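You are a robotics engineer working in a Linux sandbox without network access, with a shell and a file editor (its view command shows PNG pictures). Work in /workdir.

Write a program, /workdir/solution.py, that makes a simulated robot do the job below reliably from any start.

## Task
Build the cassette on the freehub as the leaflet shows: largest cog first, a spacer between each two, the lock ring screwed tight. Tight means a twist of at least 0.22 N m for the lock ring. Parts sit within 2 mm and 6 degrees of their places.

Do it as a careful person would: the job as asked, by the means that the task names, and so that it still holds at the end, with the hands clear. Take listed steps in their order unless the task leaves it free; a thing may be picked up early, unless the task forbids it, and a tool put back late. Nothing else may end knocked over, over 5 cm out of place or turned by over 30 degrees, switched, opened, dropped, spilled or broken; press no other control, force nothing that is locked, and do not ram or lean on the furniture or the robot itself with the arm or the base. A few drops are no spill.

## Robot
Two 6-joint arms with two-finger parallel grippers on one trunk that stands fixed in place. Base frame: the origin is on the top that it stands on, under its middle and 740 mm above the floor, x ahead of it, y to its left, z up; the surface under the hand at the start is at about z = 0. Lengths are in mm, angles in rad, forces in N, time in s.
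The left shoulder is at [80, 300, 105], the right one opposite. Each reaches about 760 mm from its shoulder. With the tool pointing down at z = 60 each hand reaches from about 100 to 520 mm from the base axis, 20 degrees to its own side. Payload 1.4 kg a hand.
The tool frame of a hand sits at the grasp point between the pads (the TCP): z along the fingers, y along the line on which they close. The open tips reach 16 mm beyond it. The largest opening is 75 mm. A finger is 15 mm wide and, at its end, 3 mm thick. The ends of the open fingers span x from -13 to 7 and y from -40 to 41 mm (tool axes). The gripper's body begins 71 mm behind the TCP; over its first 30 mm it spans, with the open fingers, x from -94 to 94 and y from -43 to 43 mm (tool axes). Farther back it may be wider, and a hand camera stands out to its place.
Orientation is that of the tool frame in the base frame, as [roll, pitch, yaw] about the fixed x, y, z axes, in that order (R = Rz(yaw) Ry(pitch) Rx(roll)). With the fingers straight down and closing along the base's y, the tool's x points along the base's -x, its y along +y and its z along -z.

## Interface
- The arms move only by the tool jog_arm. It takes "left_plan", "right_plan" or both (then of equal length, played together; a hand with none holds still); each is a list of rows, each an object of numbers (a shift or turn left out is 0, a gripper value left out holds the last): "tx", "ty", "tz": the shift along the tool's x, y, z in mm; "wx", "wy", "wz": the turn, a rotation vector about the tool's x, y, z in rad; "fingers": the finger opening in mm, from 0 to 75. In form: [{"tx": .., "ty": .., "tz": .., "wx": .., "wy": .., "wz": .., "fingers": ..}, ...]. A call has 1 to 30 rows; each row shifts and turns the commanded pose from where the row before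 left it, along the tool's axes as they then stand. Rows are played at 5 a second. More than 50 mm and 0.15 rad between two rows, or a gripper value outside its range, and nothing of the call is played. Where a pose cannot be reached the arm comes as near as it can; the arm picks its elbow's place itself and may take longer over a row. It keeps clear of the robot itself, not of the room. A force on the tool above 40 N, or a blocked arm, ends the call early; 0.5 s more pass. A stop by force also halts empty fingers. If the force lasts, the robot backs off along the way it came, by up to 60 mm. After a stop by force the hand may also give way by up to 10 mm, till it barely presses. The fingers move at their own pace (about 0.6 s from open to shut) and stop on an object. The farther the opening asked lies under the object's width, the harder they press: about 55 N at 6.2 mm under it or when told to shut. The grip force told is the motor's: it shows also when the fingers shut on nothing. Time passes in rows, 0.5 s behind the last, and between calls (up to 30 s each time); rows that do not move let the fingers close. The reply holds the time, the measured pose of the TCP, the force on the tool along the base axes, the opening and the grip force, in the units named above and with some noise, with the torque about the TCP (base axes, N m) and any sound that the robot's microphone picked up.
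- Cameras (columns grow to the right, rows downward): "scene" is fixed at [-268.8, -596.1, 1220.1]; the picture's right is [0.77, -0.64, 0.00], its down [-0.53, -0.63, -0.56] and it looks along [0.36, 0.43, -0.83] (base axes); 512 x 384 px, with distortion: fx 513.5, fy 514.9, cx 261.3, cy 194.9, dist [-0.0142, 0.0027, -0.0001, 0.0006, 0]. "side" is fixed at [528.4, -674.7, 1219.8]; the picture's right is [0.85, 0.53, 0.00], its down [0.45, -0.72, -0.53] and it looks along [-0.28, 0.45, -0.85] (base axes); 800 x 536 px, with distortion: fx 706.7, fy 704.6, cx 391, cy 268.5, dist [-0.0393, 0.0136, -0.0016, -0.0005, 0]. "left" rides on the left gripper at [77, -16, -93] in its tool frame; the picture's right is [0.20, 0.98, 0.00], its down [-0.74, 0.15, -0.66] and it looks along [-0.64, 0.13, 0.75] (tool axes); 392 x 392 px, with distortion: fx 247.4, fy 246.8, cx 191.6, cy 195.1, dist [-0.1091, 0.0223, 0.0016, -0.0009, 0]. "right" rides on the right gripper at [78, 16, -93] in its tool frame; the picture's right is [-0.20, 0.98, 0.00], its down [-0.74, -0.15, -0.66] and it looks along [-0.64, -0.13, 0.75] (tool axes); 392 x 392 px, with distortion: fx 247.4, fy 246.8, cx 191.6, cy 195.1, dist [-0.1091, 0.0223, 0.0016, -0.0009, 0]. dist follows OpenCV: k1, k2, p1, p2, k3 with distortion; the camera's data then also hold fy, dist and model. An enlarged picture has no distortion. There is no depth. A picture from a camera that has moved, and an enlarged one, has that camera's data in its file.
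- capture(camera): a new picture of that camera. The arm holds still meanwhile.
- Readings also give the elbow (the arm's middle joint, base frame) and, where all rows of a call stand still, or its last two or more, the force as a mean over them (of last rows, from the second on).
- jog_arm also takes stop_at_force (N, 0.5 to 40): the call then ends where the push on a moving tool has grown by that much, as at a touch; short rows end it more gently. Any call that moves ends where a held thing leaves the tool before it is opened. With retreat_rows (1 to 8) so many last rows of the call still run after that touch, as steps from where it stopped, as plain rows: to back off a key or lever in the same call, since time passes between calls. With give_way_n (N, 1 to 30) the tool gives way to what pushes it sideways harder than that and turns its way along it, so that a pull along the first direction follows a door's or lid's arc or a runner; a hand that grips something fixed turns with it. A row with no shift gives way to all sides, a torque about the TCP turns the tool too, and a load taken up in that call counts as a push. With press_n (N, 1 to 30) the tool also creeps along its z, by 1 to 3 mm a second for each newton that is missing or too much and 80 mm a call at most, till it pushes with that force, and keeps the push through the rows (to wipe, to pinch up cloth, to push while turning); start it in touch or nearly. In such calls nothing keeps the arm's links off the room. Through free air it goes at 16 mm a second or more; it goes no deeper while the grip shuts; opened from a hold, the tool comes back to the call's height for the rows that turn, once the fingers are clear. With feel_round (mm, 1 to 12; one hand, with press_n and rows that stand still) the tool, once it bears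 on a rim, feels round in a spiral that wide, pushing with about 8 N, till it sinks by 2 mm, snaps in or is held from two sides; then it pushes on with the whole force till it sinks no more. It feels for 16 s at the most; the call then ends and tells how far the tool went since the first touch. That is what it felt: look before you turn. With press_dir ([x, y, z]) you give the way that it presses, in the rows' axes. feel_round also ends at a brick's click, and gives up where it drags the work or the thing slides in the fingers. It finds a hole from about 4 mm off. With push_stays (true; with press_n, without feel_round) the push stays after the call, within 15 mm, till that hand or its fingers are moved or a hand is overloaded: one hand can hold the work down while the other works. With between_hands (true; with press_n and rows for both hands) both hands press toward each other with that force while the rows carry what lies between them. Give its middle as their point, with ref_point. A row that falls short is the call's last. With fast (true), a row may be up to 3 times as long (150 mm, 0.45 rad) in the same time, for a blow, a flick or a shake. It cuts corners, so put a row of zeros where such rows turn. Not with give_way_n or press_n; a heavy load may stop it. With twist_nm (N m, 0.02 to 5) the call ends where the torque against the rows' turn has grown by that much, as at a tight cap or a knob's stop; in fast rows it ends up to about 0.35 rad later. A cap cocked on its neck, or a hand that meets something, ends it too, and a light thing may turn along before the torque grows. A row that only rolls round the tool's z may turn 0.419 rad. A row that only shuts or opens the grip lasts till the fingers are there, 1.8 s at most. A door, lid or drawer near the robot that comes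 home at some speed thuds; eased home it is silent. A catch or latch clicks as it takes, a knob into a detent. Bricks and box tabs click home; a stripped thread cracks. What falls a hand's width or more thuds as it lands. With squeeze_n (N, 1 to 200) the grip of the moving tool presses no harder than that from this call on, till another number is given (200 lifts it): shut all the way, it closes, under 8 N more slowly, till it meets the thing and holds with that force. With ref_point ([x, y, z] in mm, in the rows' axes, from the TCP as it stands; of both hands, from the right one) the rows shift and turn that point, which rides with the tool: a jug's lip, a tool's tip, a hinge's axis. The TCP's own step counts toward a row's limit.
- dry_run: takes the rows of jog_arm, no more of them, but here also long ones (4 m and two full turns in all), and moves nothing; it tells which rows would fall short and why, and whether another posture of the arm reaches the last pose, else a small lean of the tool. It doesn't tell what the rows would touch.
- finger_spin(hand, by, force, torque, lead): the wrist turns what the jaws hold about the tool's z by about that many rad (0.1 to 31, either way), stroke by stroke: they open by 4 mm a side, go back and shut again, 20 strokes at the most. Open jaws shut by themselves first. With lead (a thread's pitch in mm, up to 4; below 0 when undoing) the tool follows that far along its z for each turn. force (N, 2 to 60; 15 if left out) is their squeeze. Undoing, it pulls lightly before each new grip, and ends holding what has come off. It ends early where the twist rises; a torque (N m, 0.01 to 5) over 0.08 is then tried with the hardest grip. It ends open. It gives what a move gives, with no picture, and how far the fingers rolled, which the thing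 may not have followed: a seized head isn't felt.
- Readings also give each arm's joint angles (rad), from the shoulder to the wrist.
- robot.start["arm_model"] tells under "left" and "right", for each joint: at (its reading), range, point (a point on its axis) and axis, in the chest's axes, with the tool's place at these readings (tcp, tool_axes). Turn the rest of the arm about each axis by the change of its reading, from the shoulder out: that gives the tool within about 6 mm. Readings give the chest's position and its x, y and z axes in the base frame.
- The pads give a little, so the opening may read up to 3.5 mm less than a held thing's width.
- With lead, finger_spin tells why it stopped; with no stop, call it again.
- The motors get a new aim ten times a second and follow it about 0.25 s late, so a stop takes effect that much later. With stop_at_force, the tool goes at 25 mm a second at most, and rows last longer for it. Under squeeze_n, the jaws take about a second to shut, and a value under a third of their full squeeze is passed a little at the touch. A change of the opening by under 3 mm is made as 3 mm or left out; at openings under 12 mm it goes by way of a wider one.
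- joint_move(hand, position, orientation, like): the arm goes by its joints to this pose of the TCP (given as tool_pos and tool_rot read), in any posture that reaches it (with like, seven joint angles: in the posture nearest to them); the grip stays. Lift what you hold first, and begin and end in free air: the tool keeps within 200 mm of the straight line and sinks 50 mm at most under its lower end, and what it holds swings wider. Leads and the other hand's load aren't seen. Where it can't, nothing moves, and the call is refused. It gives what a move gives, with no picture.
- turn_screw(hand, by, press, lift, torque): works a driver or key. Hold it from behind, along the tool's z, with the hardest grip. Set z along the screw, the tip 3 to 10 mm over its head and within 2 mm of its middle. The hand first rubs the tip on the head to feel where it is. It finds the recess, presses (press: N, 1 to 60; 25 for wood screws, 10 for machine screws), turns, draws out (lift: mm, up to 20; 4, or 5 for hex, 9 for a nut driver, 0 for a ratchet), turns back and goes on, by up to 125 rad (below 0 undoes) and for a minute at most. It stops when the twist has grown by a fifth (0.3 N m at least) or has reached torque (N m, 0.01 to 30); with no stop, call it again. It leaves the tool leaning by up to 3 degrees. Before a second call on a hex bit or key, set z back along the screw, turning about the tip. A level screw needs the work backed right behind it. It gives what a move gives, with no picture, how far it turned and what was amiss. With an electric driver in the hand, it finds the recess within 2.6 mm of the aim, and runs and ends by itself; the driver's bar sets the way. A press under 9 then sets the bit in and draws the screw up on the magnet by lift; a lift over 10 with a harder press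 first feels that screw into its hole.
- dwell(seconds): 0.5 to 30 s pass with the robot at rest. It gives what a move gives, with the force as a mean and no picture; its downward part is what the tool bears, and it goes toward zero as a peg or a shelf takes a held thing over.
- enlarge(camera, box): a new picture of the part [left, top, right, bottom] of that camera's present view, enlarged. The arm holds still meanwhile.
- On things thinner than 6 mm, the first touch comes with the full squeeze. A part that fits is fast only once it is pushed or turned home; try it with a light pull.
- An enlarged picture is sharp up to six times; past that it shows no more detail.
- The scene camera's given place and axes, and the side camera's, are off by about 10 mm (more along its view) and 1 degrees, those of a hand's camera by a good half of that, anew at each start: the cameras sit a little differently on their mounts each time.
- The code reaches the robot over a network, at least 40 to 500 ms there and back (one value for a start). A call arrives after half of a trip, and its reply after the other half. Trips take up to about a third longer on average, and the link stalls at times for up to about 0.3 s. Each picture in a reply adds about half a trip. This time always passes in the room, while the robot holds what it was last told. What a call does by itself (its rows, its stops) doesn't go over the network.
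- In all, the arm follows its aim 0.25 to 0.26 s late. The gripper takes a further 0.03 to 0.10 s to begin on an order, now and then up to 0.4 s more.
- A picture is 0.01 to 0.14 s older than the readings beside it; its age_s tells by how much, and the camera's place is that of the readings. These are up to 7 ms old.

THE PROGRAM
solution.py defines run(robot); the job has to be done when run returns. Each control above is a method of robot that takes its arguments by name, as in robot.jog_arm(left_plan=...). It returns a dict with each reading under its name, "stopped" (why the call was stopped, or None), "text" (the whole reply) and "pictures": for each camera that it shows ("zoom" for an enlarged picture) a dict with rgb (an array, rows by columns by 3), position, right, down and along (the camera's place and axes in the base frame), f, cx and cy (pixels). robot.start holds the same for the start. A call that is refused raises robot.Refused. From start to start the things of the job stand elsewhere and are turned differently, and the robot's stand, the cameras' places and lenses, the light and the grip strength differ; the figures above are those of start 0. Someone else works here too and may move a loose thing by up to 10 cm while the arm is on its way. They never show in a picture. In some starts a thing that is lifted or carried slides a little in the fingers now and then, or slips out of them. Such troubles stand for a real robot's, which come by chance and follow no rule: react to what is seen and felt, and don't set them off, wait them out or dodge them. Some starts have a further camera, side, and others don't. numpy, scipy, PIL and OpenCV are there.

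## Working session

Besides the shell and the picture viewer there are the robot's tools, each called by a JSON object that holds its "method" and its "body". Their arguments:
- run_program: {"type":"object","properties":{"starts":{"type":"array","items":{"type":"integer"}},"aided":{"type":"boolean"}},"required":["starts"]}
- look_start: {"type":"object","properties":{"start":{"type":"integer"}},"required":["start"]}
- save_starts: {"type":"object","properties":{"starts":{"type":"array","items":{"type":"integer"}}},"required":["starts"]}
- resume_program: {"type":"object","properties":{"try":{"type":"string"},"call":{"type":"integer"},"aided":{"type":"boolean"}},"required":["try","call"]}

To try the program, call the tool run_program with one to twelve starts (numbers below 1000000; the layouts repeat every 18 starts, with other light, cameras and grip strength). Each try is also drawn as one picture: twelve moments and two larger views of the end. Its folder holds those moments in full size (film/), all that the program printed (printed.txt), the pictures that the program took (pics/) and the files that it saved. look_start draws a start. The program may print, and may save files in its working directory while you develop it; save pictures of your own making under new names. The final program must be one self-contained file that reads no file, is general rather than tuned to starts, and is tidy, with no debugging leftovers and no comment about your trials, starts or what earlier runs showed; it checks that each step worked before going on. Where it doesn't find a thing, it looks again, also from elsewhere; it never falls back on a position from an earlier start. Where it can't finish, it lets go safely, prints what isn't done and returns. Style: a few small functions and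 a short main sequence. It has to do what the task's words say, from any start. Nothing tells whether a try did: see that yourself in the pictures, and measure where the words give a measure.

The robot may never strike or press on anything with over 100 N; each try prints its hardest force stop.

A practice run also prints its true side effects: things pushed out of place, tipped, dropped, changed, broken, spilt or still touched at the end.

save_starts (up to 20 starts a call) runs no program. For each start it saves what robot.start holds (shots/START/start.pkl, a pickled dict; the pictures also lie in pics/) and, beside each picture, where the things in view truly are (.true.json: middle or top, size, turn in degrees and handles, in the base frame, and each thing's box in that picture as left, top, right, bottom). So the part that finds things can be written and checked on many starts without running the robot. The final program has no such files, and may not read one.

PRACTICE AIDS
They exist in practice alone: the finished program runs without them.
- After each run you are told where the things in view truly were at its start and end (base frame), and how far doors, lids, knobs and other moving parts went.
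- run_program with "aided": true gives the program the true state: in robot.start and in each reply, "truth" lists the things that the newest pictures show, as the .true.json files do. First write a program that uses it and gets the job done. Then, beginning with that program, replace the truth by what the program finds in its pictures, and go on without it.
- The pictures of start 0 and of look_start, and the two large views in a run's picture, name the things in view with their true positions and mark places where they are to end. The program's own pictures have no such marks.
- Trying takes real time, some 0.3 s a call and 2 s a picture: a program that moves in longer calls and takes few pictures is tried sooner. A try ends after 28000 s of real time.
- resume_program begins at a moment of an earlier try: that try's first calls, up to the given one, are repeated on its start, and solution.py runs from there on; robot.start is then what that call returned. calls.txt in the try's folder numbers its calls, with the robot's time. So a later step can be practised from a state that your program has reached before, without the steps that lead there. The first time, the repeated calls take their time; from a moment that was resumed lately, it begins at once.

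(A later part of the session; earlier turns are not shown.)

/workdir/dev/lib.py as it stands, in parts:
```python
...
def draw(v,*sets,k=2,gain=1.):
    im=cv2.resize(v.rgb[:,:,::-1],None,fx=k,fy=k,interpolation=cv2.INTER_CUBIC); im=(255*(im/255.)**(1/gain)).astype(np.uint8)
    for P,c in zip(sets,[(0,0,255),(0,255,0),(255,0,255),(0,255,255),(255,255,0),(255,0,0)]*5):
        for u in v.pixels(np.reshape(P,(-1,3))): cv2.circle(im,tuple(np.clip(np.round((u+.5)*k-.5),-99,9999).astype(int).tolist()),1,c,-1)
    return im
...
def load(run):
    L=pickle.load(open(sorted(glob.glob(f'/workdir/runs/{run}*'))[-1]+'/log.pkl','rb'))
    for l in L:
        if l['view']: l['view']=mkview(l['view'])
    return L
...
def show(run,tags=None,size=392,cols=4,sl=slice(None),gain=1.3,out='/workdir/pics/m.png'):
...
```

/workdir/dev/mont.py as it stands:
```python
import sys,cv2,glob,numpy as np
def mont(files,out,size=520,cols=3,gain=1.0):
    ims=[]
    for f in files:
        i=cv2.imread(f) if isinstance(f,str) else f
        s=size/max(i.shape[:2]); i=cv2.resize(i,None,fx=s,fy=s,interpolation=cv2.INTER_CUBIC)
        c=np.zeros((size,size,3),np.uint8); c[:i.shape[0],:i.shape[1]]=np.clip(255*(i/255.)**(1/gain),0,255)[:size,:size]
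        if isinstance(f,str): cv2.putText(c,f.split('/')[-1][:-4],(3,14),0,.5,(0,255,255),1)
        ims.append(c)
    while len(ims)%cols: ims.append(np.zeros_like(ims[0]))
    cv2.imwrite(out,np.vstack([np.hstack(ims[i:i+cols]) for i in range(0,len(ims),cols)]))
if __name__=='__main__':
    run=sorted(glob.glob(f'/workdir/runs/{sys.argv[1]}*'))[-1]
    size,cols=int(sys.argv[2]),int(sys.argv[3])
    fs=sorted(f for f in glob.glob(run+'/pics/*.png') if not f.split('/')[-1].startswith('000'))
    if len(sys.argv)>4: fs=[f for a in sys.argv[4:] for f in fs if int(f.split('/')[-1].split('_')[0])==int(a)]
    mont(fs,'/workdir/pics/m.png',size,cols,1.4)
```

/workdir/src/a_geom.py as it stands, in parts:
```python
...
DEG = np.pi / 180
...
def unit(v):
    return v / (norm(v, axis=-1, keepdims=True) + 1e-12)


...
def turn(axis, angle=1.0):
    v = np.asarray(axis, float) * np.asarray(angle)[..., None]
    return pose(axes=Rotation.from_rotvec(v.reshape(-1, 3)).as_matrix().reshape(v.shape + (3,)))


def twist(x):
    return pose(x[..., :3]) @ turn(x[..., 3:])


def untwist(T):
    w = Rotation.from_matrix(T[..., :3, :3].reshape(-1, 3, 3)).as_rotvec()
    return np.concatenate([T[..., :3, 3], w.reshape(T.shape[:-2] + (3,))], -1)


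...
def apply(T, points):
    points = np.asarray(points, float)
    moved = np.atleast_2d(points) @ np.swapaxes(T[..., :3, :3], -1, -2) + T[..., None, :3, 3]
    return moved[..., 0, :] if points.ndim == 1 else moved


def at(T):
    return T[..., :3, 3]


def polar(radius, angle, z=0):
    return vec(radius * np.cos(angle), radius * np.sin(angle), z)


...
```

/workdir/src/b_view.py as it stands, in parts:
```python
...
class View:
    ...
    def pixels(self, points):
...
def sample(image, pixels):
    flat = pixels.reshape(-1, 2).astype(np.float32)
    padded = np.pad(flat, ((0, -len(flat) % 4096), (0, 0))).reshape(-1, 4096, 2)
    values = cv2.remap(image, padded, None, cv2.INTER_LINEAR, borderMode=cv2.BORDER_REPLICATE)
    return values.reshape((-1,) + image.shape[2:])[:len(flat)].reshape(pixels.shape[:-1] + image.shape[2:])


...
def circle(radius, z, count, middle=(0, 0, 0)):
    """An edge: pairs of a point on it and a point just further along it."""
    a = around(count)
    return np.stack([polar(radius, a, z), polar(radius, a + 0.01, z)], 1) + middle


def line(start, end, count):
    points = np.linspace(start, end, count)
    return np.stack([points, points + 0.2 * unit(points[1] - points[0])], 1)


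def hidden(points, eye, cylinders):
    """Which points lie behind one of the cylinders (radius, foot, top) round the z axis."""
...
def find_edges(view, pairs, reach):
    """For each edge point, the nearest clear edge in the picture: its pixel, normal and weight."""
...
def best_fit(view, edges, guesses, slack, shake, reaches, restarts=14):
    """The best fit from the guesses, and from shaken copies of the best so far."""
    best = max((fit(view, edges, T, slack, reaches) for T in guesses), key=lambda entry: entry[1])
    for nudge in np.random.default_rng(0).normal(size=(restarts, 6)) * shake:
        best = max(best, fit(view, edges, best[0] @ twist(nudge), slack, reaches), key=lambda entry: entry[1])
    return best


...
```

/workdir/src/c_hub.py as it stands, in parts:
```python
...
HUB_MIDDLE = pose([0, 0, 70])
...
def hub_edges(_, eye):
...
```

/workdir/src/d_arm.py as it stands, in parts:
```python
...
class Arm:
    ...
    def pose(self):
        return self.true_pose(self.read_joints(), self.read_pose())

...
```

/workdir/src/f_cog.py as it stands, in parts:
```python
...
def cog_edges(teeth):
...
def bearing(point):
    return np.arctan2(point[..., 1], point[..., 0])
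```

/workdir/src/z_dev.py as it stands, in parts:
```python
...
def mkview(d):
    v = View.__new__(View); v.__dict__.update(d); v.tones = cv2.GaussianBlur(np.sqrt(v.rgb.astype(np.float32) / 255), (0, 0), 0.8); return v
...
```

View /workdir/pics/m.png

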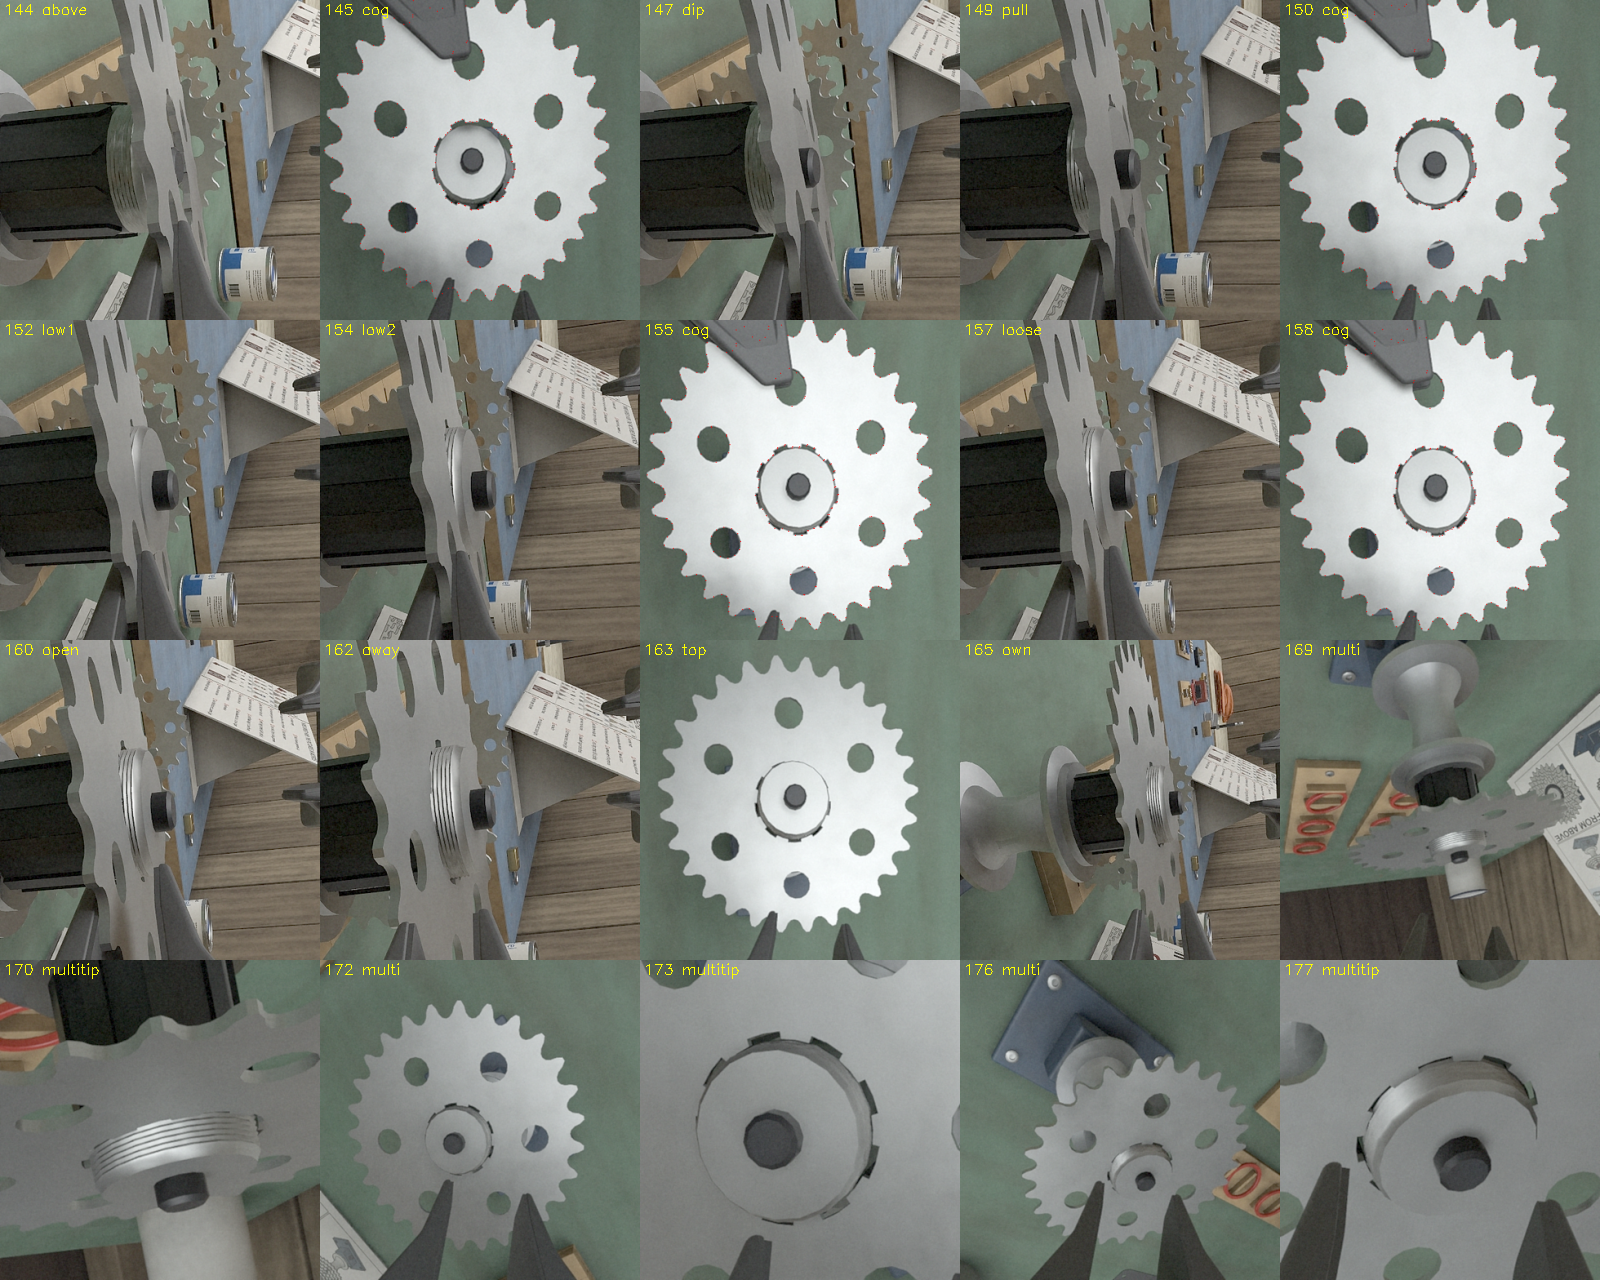

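```bash
cd /workdir/dev; cat > v2.py <<'EOF'
from lib import *
L=load('015'); ims=[]; out=[]
M=[l for l in L if l['tag']=='multi']; Tp=[l for l in L if l['tag']=='multitip']
for l,t in zip(M,Tp):
    v=l['view']
    G=turn(Z,-150*DEG)
    guesses=[pose([0,0,z])@G for z in (122,125,128)]
    C,sh=best_fit(v,cog_edges(28),guesses,[8,8,8,.05,.05,.05],[1.5,1.5,1.5,.01,.01,.02],(8,5,3,2,2),20)
    print(l['side'],at(v.pose),(untwist(C@inv(G))*[1,1,1,57.3,57.3,57.3]),round(sh,2))
    F=pose([0,0,123])@G@inv(C); v.pose=F@v.pose; t['view'].pose=F@t['view'].pose; C=F@C
    out.append((v.__dict__,t['view'].__dict__,sh))
    ims.append(draw(v,apply(C,cog_edges(28)(None,apply(inv(C),at(v.pose)))[::2,0]),apply(HUB_MIDDLE,hub_edges(None,apply(inv(HUB_MIDDLE),at(v.pose)))[:,0]),gain=1.8))
mont(ims,'/workdir/pics/m.png',480,4); pickle.dump(out,open('multi.pkl','wb'))
EOF
python3 v2.py
```

```text
left [-108.66  185.42  181.72] [ -1.19   2.18 124.78   0.23   0.35  -0.47] 0.6
left [-62.98   1.38 320.75] [ -0.56   0.5  127.08  -0.07   0.46  -0.2 ] 0.83
left [ 73.96 126.28 273.83] [  0.41   0.91 126.98   0.44  -0.09  -0.45] 0.75
left [-160.54    0.83  157.94] [ -1.83  -0.04 124.65  -0.31   0.32  -0.58] 0.66
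left [-161.32   92.8   235.07] [ -1.59   1.82 124.77   0.05   0.28  -0.6 ] 0.76
left [ -0.74 216.04 183.62] [ -0.79   1.95 124.46   0.47   0.05  -0.64] 0.67
right [-109.81 -187.07  181.69] [ -2.27  -1.29 125.23  -0.43  -0.01  -0.13] 0.79
right [-61.48  -2.82 323.58] [ -1.42   0.69 126.43   0.     0.38  -0.33] 0.84
right [-161.1    -0.32  161.  ] [ -1.65  -0.23 125.06   0.01   0.52  -0.61] 0.73
right [  68.1  -123.44  199.64] [  0.86  -1.81 125.58  -0.12   0.03  -0.62] 0.87
right [-162.77  -95.19  234.04] [ -1.48  -0.69 125.95  -0.21   0.32  -0.5 ] 0.8
right [  -2.38 -218.45  183.09] [  0.    -3.25 124.6   -0.47  -0.14  -0.52] 0.81
```

View /workdir/pics/m.png

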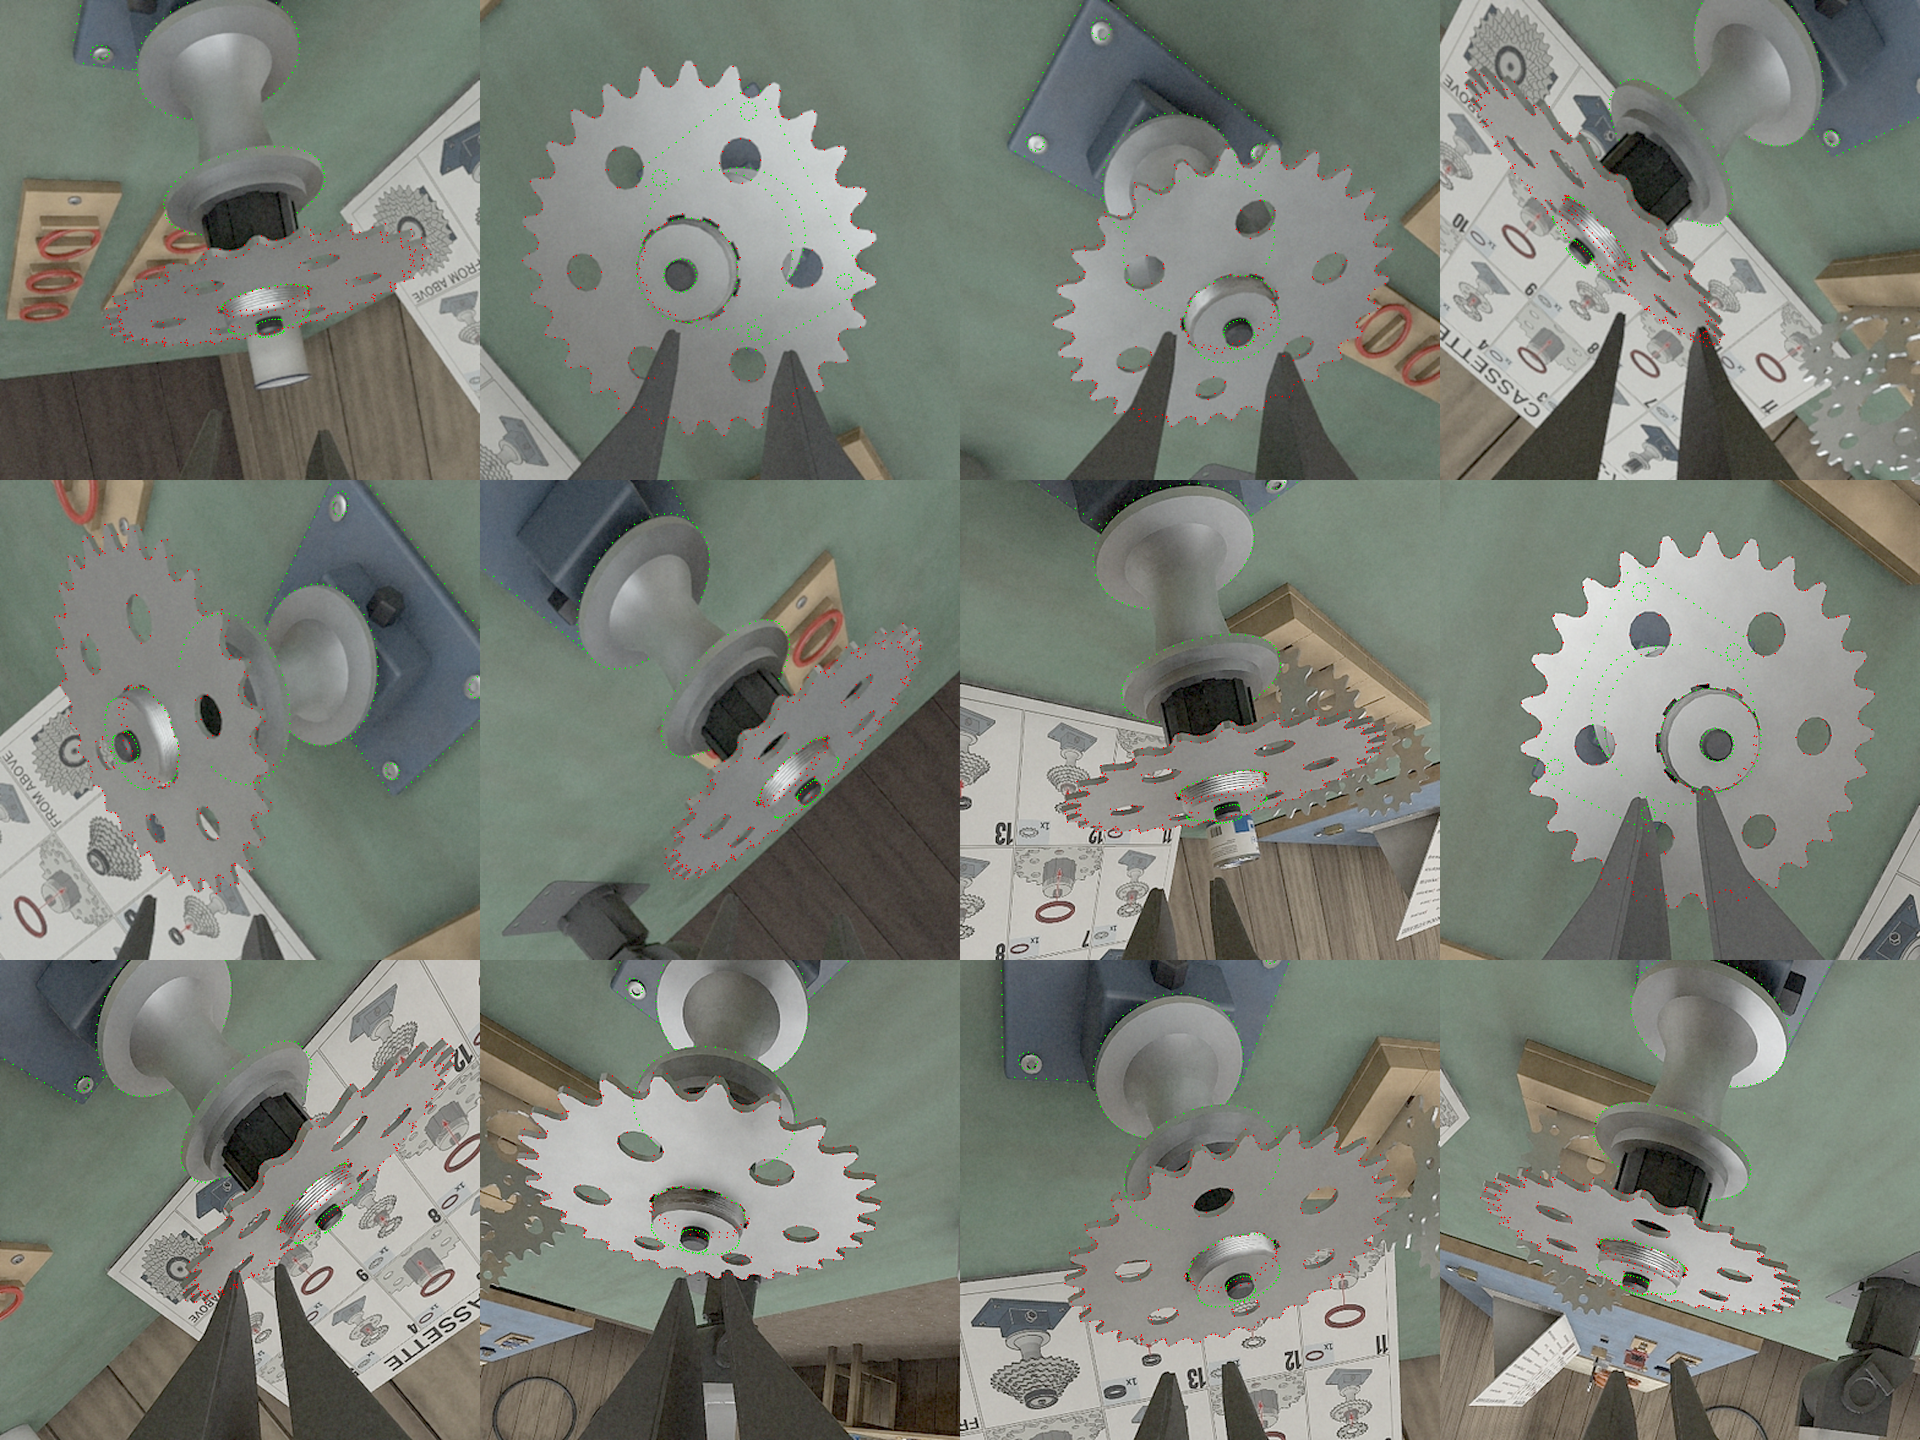

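```bash
cd /workdir/dev; cat > v3.py <<'EOF'
from lib import *
D=pickle.load(open('multi.pkl','rb')); ims=[]
for i in (0,3,5,6,8,11):
    v=mkview(D[i][0])
    # rectified crop, hub upright
    eye=at(v.pose); r=unit(np.cross(Z,eye)); 
    s,z=np.meshgrid(np.linspace(-35,35,700),np.linspace(140,70,700))
    im=sample(v.rgb,v.pixels((s[...,None]*r+z[...,None]*Z).reshape(-1,3))).reshape(700,700,3)[:,:,::-1]
    im=(255*(im/255.)**.55).astype(np.uint8).copy()
    for zz in (85,90,95,120,125,130,135): cv2.line(im,(0,int((140-zz)*10)),(130,int((140-zz)*10)),(0,0,255),1); cv2.putText(im,str(zz),(2,int((140-zz)*10)-2),0,.5,(0,255,255),1)
    ims.append(im)
mont(ims,'/workdir/pics/m.png',600,3)
EOF
python3 v3.py
```

```text
(no output)
```

View /workdir/pics/m.png

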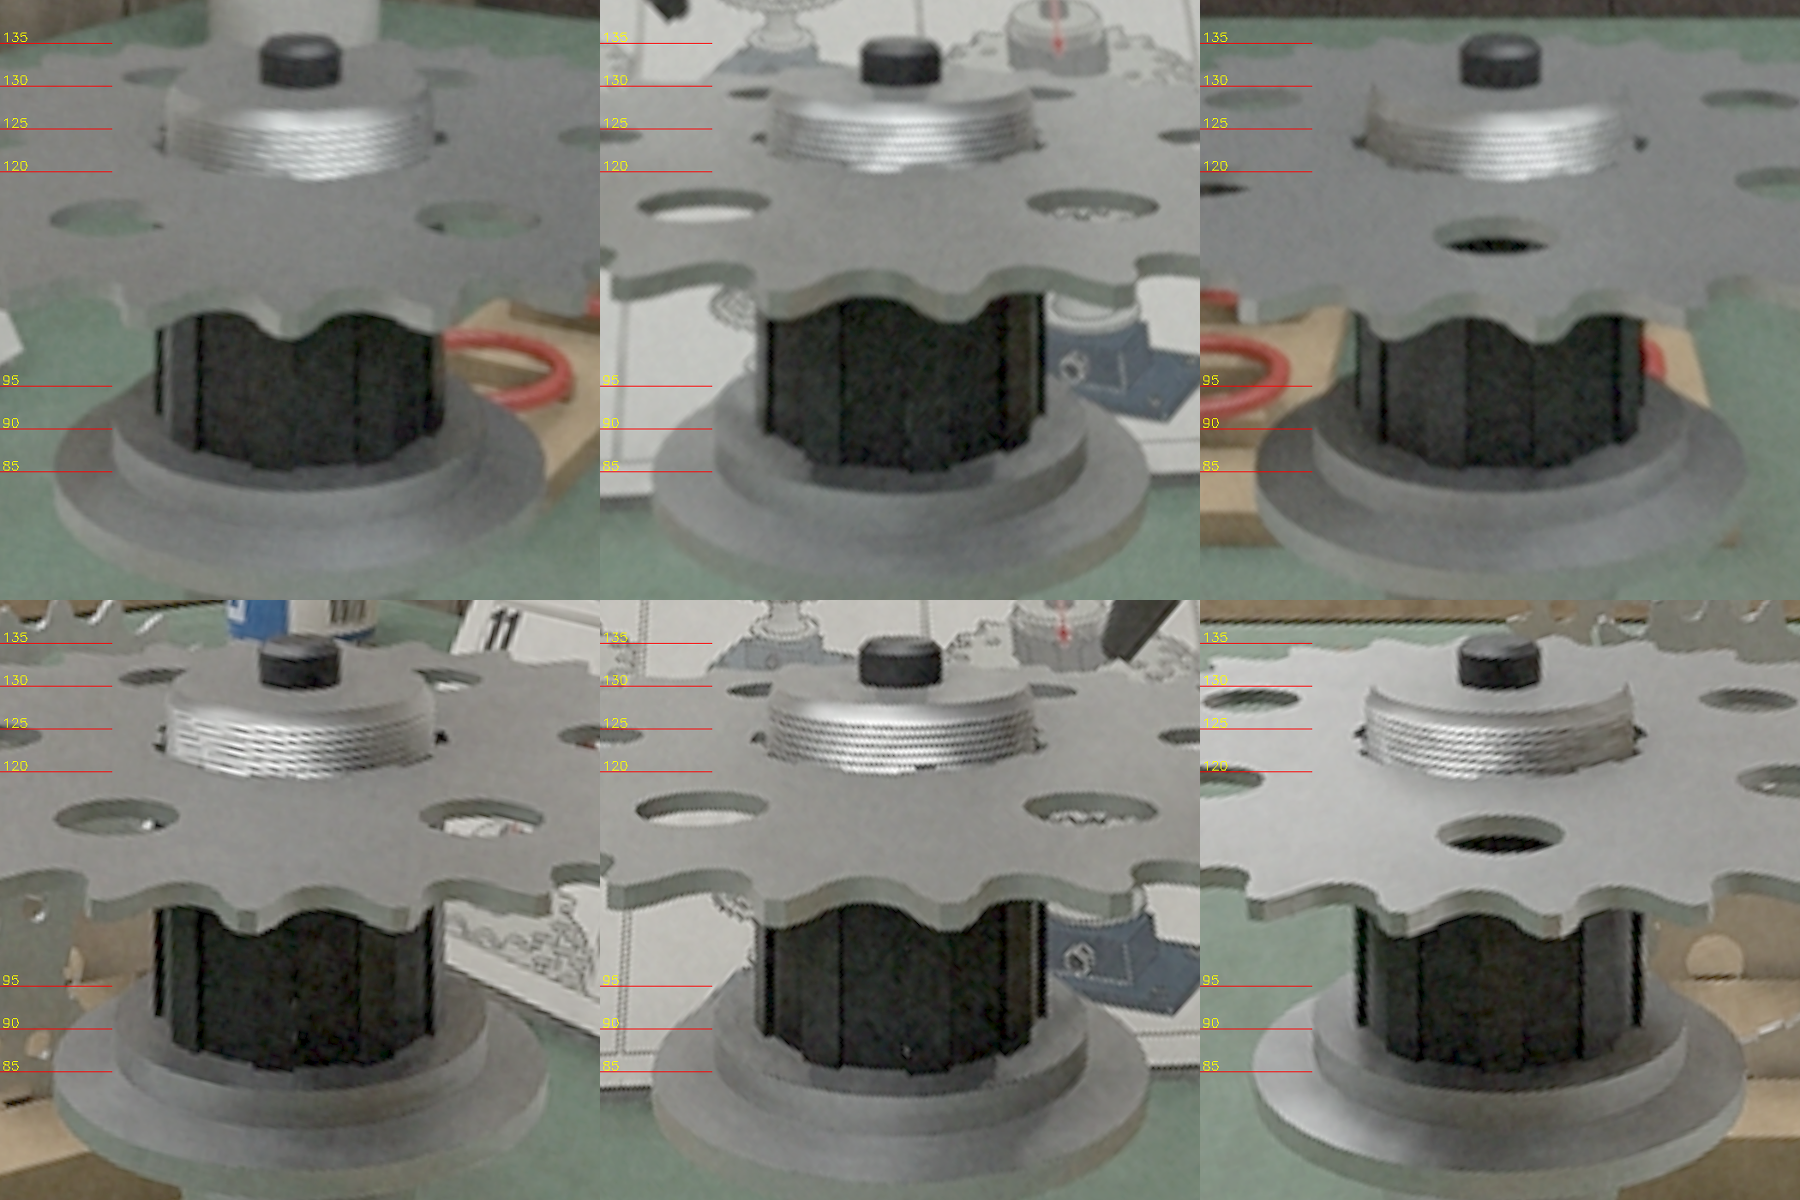

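View /workdir/start0/pics/000_side.png

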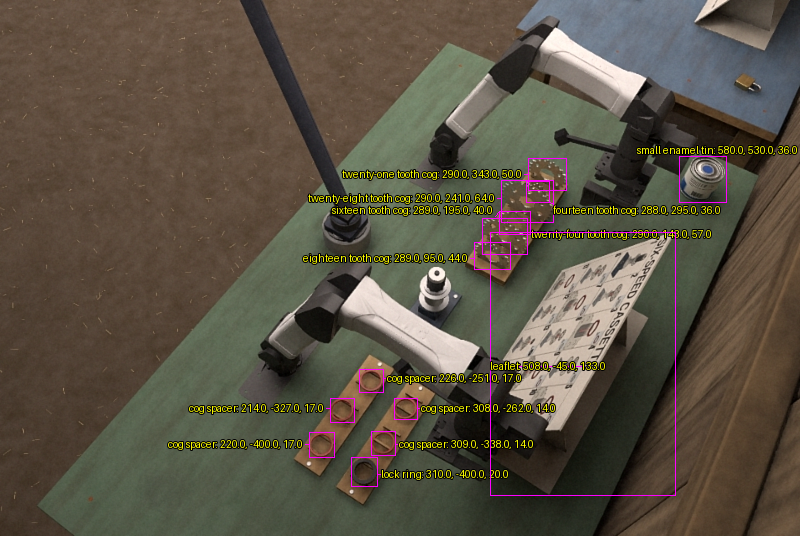

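```bash
cd /workdir/dev; cat > v4.py <<'EOF'
from lib import *
D=pickle.load(open('multi.pkl','rb'))
V=[(mkview(a),mkview(b)) for a,b,_ in D]
names='rs zs rt zt zs0 rf zf1 zf0 rg zg1 zg0 px py pz sx sy sz sr rseat zseat cx cy ca cb cyaw tipd'.split()
p0=np.array([4.7,135.5,15,131.3,131.5,28.8,87,84.5,28.8,41,38.3,34.2,53.2,6.2,26,44.8,7.1,3.7,22,92,0,0,0,0,-150*DEG,0])
def model(p,eye,pv=None):
    g=dict(zip(names,p))
    tops=np.vstack([circle(g['rs'],g['zs'],24),circle(g['rt'],g['zt'],48),circle(g['rf'],g['zf1'],60),circle(g['rg'],g['zg1'],60)])
    far=unit(tops[:,0,:2])@unit(eye[:2])<0.2 if pv is None else pv[0]
    parts=[tops[far],circle(g['rs'],g['zs0'],24),circle(g['rf'],g['zf0'],60),circle(g['rg'],g['zg0'],60),circle(g['rseat'],g['zseat'],48)]
    for s in (1,-1):
        parts+=[circle(g['sr'],g['sz'],12,(g['sx']*s,y,0)) for y in (g['sy'],-g['sy'])]
        z=g['pz']*(s*eye[:2]<(34.55,53.7))
        parts+=[line((g['px']*s,-50,z[0]),(g['px']*s,50,z[0]),24),line((-31,g['py']*s,z[1]),(31,g['py']*s,z[1]),16)]
    P=np.vstack(parts)
    C=pose([g['cx'],g['cy'],123])@turn([g['ca'],g['cb'],0])@turn(Z,g['cyaw'])
    if pv is None:
        B=[(4.6,131.6,135.2),(14.8,120,131.2),(15.6,123.4,128),(17,92,119),(21.8,88,91.8),(28.6,84.7,86.8),(28.6,38.5,40.8),(13,38,83),(24,6,30),(59,122,124)]
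        vis=~hidden(P[:,0],eye,B); Q=cog_edges(28)(None,apply(inv(C),eye)); Q=Q[(norm(Q[:,0,:2],axis=1)>20)&~hidden(apply(C,Q[:,0]),eye,B[:3])]
        pv=(far,vis,Q)
    return np.vstack([P[pv[1]],apply(C,pv[2])]),pv
x=np.zeros((12,6)); p=p0.copy()
for reach in (3,2,2,2):
    obs=[]
    for i,vs in enumerate(V):
        F=pose([0,0,100])@twist(x[i])@pose([0,0,-100]); eye=apply(inv(F),at(vs[0].pose)); P,pv=model(p,eye)
        obs.append((eye,pv,[find_edges(v,apply(F,P),reach*(1+2*k)) for k,v in enumerate(vs)]))
    def res(u):
        r=[]; pp=u[:len(p0)]; xx=u[len(p0):].reshape(12,6)
        for i,vs in enumerate(V):
            eye,pv,ob=obs[i]; P=apply(pose([0,0,100])@twist(xx[i])@pose([0,0,-100]),model(pp,eye,pv)[0][:,0])
            for k,(v,(f,n,w)) in enumerate(zip(vs,ob)): r.append(((v.pixels(P)-f)*n).sum(1)*w/(1+k))
        return np.concatenate(r+[(pp-p0)*.01])
    s=least_squares(res,np.r_[p,x.ravel()],loss='cauchy',f_scale=.3,x_scale='jac',max_nfev=6); p=s.x[:len(p0)]; x=s.x[len(p0):].reshape(12,6)
    print({k:round(float(a),3) for k,a in zip(names,p)},np.median(abs(s.fun[s.fun!=0])))
for i,vs in enumerate(V):
    for v in vs: v.pose=inv(pose([0,0,100])@twist(x[i])@pose([0,0,-100]))@v.pose
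pickle.dump([(a.__dict__,b.__dict__) for a,b in V],open('multi2.pkl','wb'))
EOF
time python3 v4.py
```

```text
{'rs': 4.721, 'zs': 134.895, 'rt': 14.754, 'zt': 131.329, 'zs0': 130.739, 'rf': 28.652, 'zf1': 86.998, 'zf0': 84.347, 'rg': 28.486, 'zg1': 41.944, 'zg0': 36.754, 'px': 34.077, 'py': 53.202, 'pz': 7.482, 'sx': 25.995, 'sy': 44.636, 'sz': 7.156, 'sr': 3.568, 'rseat': 21.597, 'zseat': 92.325, 'cx': 0.007, 'cy': 0.008, 'ca': 0.0, 'cb': -0.0, 'cyaw': -2.618, 'tipd': 0.0} 0.21197498102981477
{'rs': 4.74, 'zs': 134.399, 'rt': 14.62, 'zt': 131.285, 'zs0': 131.5, 'rf': 28.505, 'zf1': 87.169, 'zf0': 84.235, 'rg': 28.517, 'zg1': 41.948, 'zg0': 36.947, 'px': 34.027, 'py': 53.365, 'pz': 7.417, 'sx': 26.126, 'sy': 44.503, 'sz': 7.22, 'sr': 3.515, 'rseat': 21.636, 'zseat': 92.228, 'cx': 0.053, 'cy': 0.072, 'ca': 0.0, 'cb': 0.0, 'cyaw': -2.624, 'tipd': -0.0} 0.18395721967688936
{'rs': 4.822, 'zs': 134.304, 'rt': 14.559, 'zt': 131.156, 'zs0': 130.76, 'rf': 28.493, 'zf1': 87.183, 'zf0': 84.238, 'rg': 28.454, 'zg1': 42.042, 'zg0': 37.416, 'px': 34.065, 'py': 53.413, 'pz': 7.332, 'sx': 26.056, 'sy': 44.446, 'sz': 7.286, 'sr': 3.55, 'rseat': 21.623, 'zseat': 92.237, 'cx': 0.084, 'cy': 0.065, 'ca': 0.0, 'cb': 0.001, 'cyaw': -2.625, 'tipd': 0.0} 0.1899655195724555
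{'rs': 4.803, 'zs': 134.347, 'rt': 15.0, 'zt': 131.3, 'zs0': 131.5, 'rf': 28.48, 'zf1': 87.2, 'zf0': 84.225, 'rg': 28.474, 'zg1': 42.021, 'zg0': 37.9, 'px': 34.085, 'py': 53.38, 'pz': 7.349, 'sx': 26.012, 'sy': 44.353, 'sz': 7.309, 'sr': 3.557, 'rseat': 21.613, 'zseat': 92.229, 'cx': 0.053, 'cy': 0.078, 'ca': 0.0, 'cb': 0.0, 'cyaw': -2.625, 'tipd': -0.0} 0.18029925587913387
real	0m29.470s
user	0m33.539s
sys	0m0.393s
```

```bash
cd /workdir/dev; cat > v5.py <<'EOF'
from lib import *
def rib_wave(view,hub,seat=92.3):
    eye=apply(inv(hub),at(view.pose)); a=bearing(eye)+np.linspace(-1,1,121)*65*DEG
    r,aa=np.meshgrid(np.linspace(15,19,9),a)
    t=sample(view.tones,view.pixels(apply(hub,polar(r,aa,seat).reshape(-1,3)))).mean(1).reshape(r.shape)
    tone=t.mean(1)/t[:,-1].mean(); w=np.hanning(len(a)); tone=tone-np.polyval(np.polyfit(a-a.mean(),tone,2,w=w**.5),a-a.mean())
    return -(tone*w*np.exp(9j*a)).sum()/w.sum()
for run in ('010_start0','010_start14','010_start15','011_start14','011_start15'):
    W=[]
    for l in load(run):
        if l['tag']=='hub' and l['share']>.66:
            W.append(rib_wave(l['view'],l['T']@inv(HUB_MIDDLE)))
    W=np.array(W); print(run,(np.angle(W)/9/DEG%40).round(0),(abs(W)*1e3).round(0),np.angle(W.sum())/9/DEG%40)
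EOF
python3 v5.py
```

```text
010_start0 [29. 30. 29. 29. 30. 29. 30. 32. 31. 32. 31. 31. 30.] [28. 30. 33. 28. 32. 31. 32. 12. 29. 29. 30. 33. 34.] 30.07686704226205
010_start14 [] [] 0.0
010_start15 [] [] 0.0
011_start14 [30. 26. 30. 30. 30. 30. 30. 31. 30. 33. 33. 34. 31. 33.] [27. 14. 31. 33. 27. 30. 26. 30. 33. 25. 25. 19. 26. 24.] 30.725131453511707
011_start15 [29. 27. 29. 29. 29. 29. 31. 29. 32. 30. 31. 30. 30. 30.] [32. 20. 32. 22. 35. 33. 29. 43. 22. 44. 35. 38. 44. 39.] 29.859155039311645
```

```bash
cd /workdir/dev; grep -l "rack" u*.py; cat u8.py u9.py | head -70; python3 -c "
from lib import *
show('012',tags=['rack'],size=392,cols=4)
for l in load('012'):
    if l['tag']=='rack': print(l['b'],at(l['view'].pose))"
```

```text
u6.py
from lib import *
import lib
D=pickle.load(open('cal.pkl','rb'))
def refit(d,sc):
    v=View.__new__(View); v.__dict__.update(d['v']); P=(d['P']+[0,0,70])*sc-[0,0,70]
    f=lambda x:d['w']*((v.pixels(apply(d['Th']@twist(x),P))-d['e'])*d['n']).sum(1)
    o=least_squares(f,np.zeros(6),loss='cauchy',f_scale=.4,x_scale=[1,1,1,.01,.01,.01]); return d['M']@d['Th']@twist(o.x),o.cost
for sc in ([1,1,1],[1,1,.99],[1,1,1.01],[.99,.99,.99],[1.01,1.01,1.01]):
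    H={k:[refit(d,sc) for d in ds] for k,ds in D.items()}; print(sc,'edge cost',sum(c for h in H.values() for _,c in h).round(1))
    for tilt in(.02,1e-5):
        lib.ERROR_SPREAD[3:5]=tilt; out=[]; res=[]
        for (s,h),ds in D.items():
            a=getattr(fake_cell(s),h); a.sightings=[(d['q'],d['Tr'],T) for d,(T,_) in zip(ds,H[s,h])]; a.calibrate()
            q,Tr,Th=map(np.array,zip(*a.sightings)); res.append(untwist(inv(HUB_MIDDLE)@a.true_pose(q,Tr)@a.camera()@Th)); out.append(np.r_[a.errors[2],a.errors[3:5]*[1 if h=='left' else -1,1]/DEG,a.errors[13:17]/DEG])
        res=np.vstack(res); print('  ',tilt,'rms',np.sqrt((res**2).mean(0))*[1,1,1,57,57,57],'mean',np.mean(out,0),'sd',np.std(out,0))
from lib import *
D=pickle.load(open('cal.pkl','rb'))
def trial(names,tilt,show=False):
    res=[]; out=[]
    for (s,h),ds in D.items():
        a=getattr(fake_cell(s),h); q=np.array([d['q'] for d in ds]); Tr=np.array([d['Tr'] for d in ds]); Th=np.array([d['M']@d['Th'] for d in ds]); fix=inv(a.chain(q)[0])@Tr
        tool,pts,ax=a.chain(q); M=np.cross(apply(tool,[-40,0,-110])[:,None]-pts,-Z/1000); g=(M*ax).sum(-1); fw=np.cross(ax[:,1],Z); sg=1 if h=='left' else -1
        side=(M[:,0]*fw).sum(1)[:,None]*fw
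        F={'sb':(pts[:,0],side*3),'sw':(pts[:,3],side*3),'cb':(pts[:,0],fw*.3*sg),'cw':(pts[:,3],fw*.3*sg),'cf':(pts[:,3],unit(pts[:,3]-pts[:,2])*.3*sg),'cu':(pts[:,2],unit(pts[:,2]-pts[:,1])*.3*sg),'t5':(pts[:,4],np.cross(ax[:,3],ax[:,4])*.3),'t6':(pts[:,5],np.cross(ax[:,4],ax[:,5])*.3),
           'tx':(at(tool),0*fw+X*.3*sg),'ty':(at(tool),0*fw+Y*.3)}
        dr=np.sign(np.diff(np.vstack([PARKED,q]),axis=0))
        sp=np.r_[40,40,8,tilt,tilt,.02,0,.02,.03,.07,.04,.05,[7]*3,[.01]*3,0,[.03]*4,0,[.002]*6,[.1]*len(names)]
        def f(u):
            x=u*sp; dq=x[6:12]+x[18:24]*g+x[24:30]*dr
            foot=pose(a.guess[:3])@pose(a.points[0])@twist(x[:6])@pose(-a.points[0]); T=a.chain(q+dq)[0]
            for i,n in enumerate(names): T=pose(F[n][0])@turn(F[n][1]*x[30+i])@pose(-F[n][0])@T
            E=untwist(inv(HUB_MIDDLE)@foot@T@fix@twist(x[12:18])@a.mount@Th)
            return np.r_[(E/np.repeat([.4,.15*DEG],3)).ravel(),u]
        o=least_squares(f,np.zeros(len(sp)),loss='soft_l1',f_scale=2); n=6*len(q); J=o.jac; dof=np.trace(J[:n]@inv(J.T@J)@J[:n].T)
        res.append((o.fun[:n].reshape(-1,6)*np.repeat([.4,.15],3))*np.sqrt(n/(n-dof))); x=o.x*sp; out.append(np.r_[x[3:6]*([1,1,1] if h=='left' else [-1,1,-1]),x[19:23],x[30:]]/DEG)
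    res=np.vstack(res); print(names,tilt,'mad',1.48*np.median(abs(res),0),'\n    mean',np.mean(out,0).round(1),' sd',np.std(out,0).round(1))
    if show: print(np.array(out).round(1))
trial([],.02,True)
for names in(['sb'],['sw'],['cb'],['cw'],['cf'],['t5','t6'],['tx','ty']):
    for tilt in(0,): trial(names,tilt)
-110 [-12.11 101.21 266.94]
-150 [-150.23  154.83  213.73]
180 [-179.9   270.48  210.37]
150 [-150.85  382.2   212.44]
-90 [ 44.84 136.23 176.74]
-120 [-25.67 156.32 176.77]
120 [-26.31 427.41 180.86]
```

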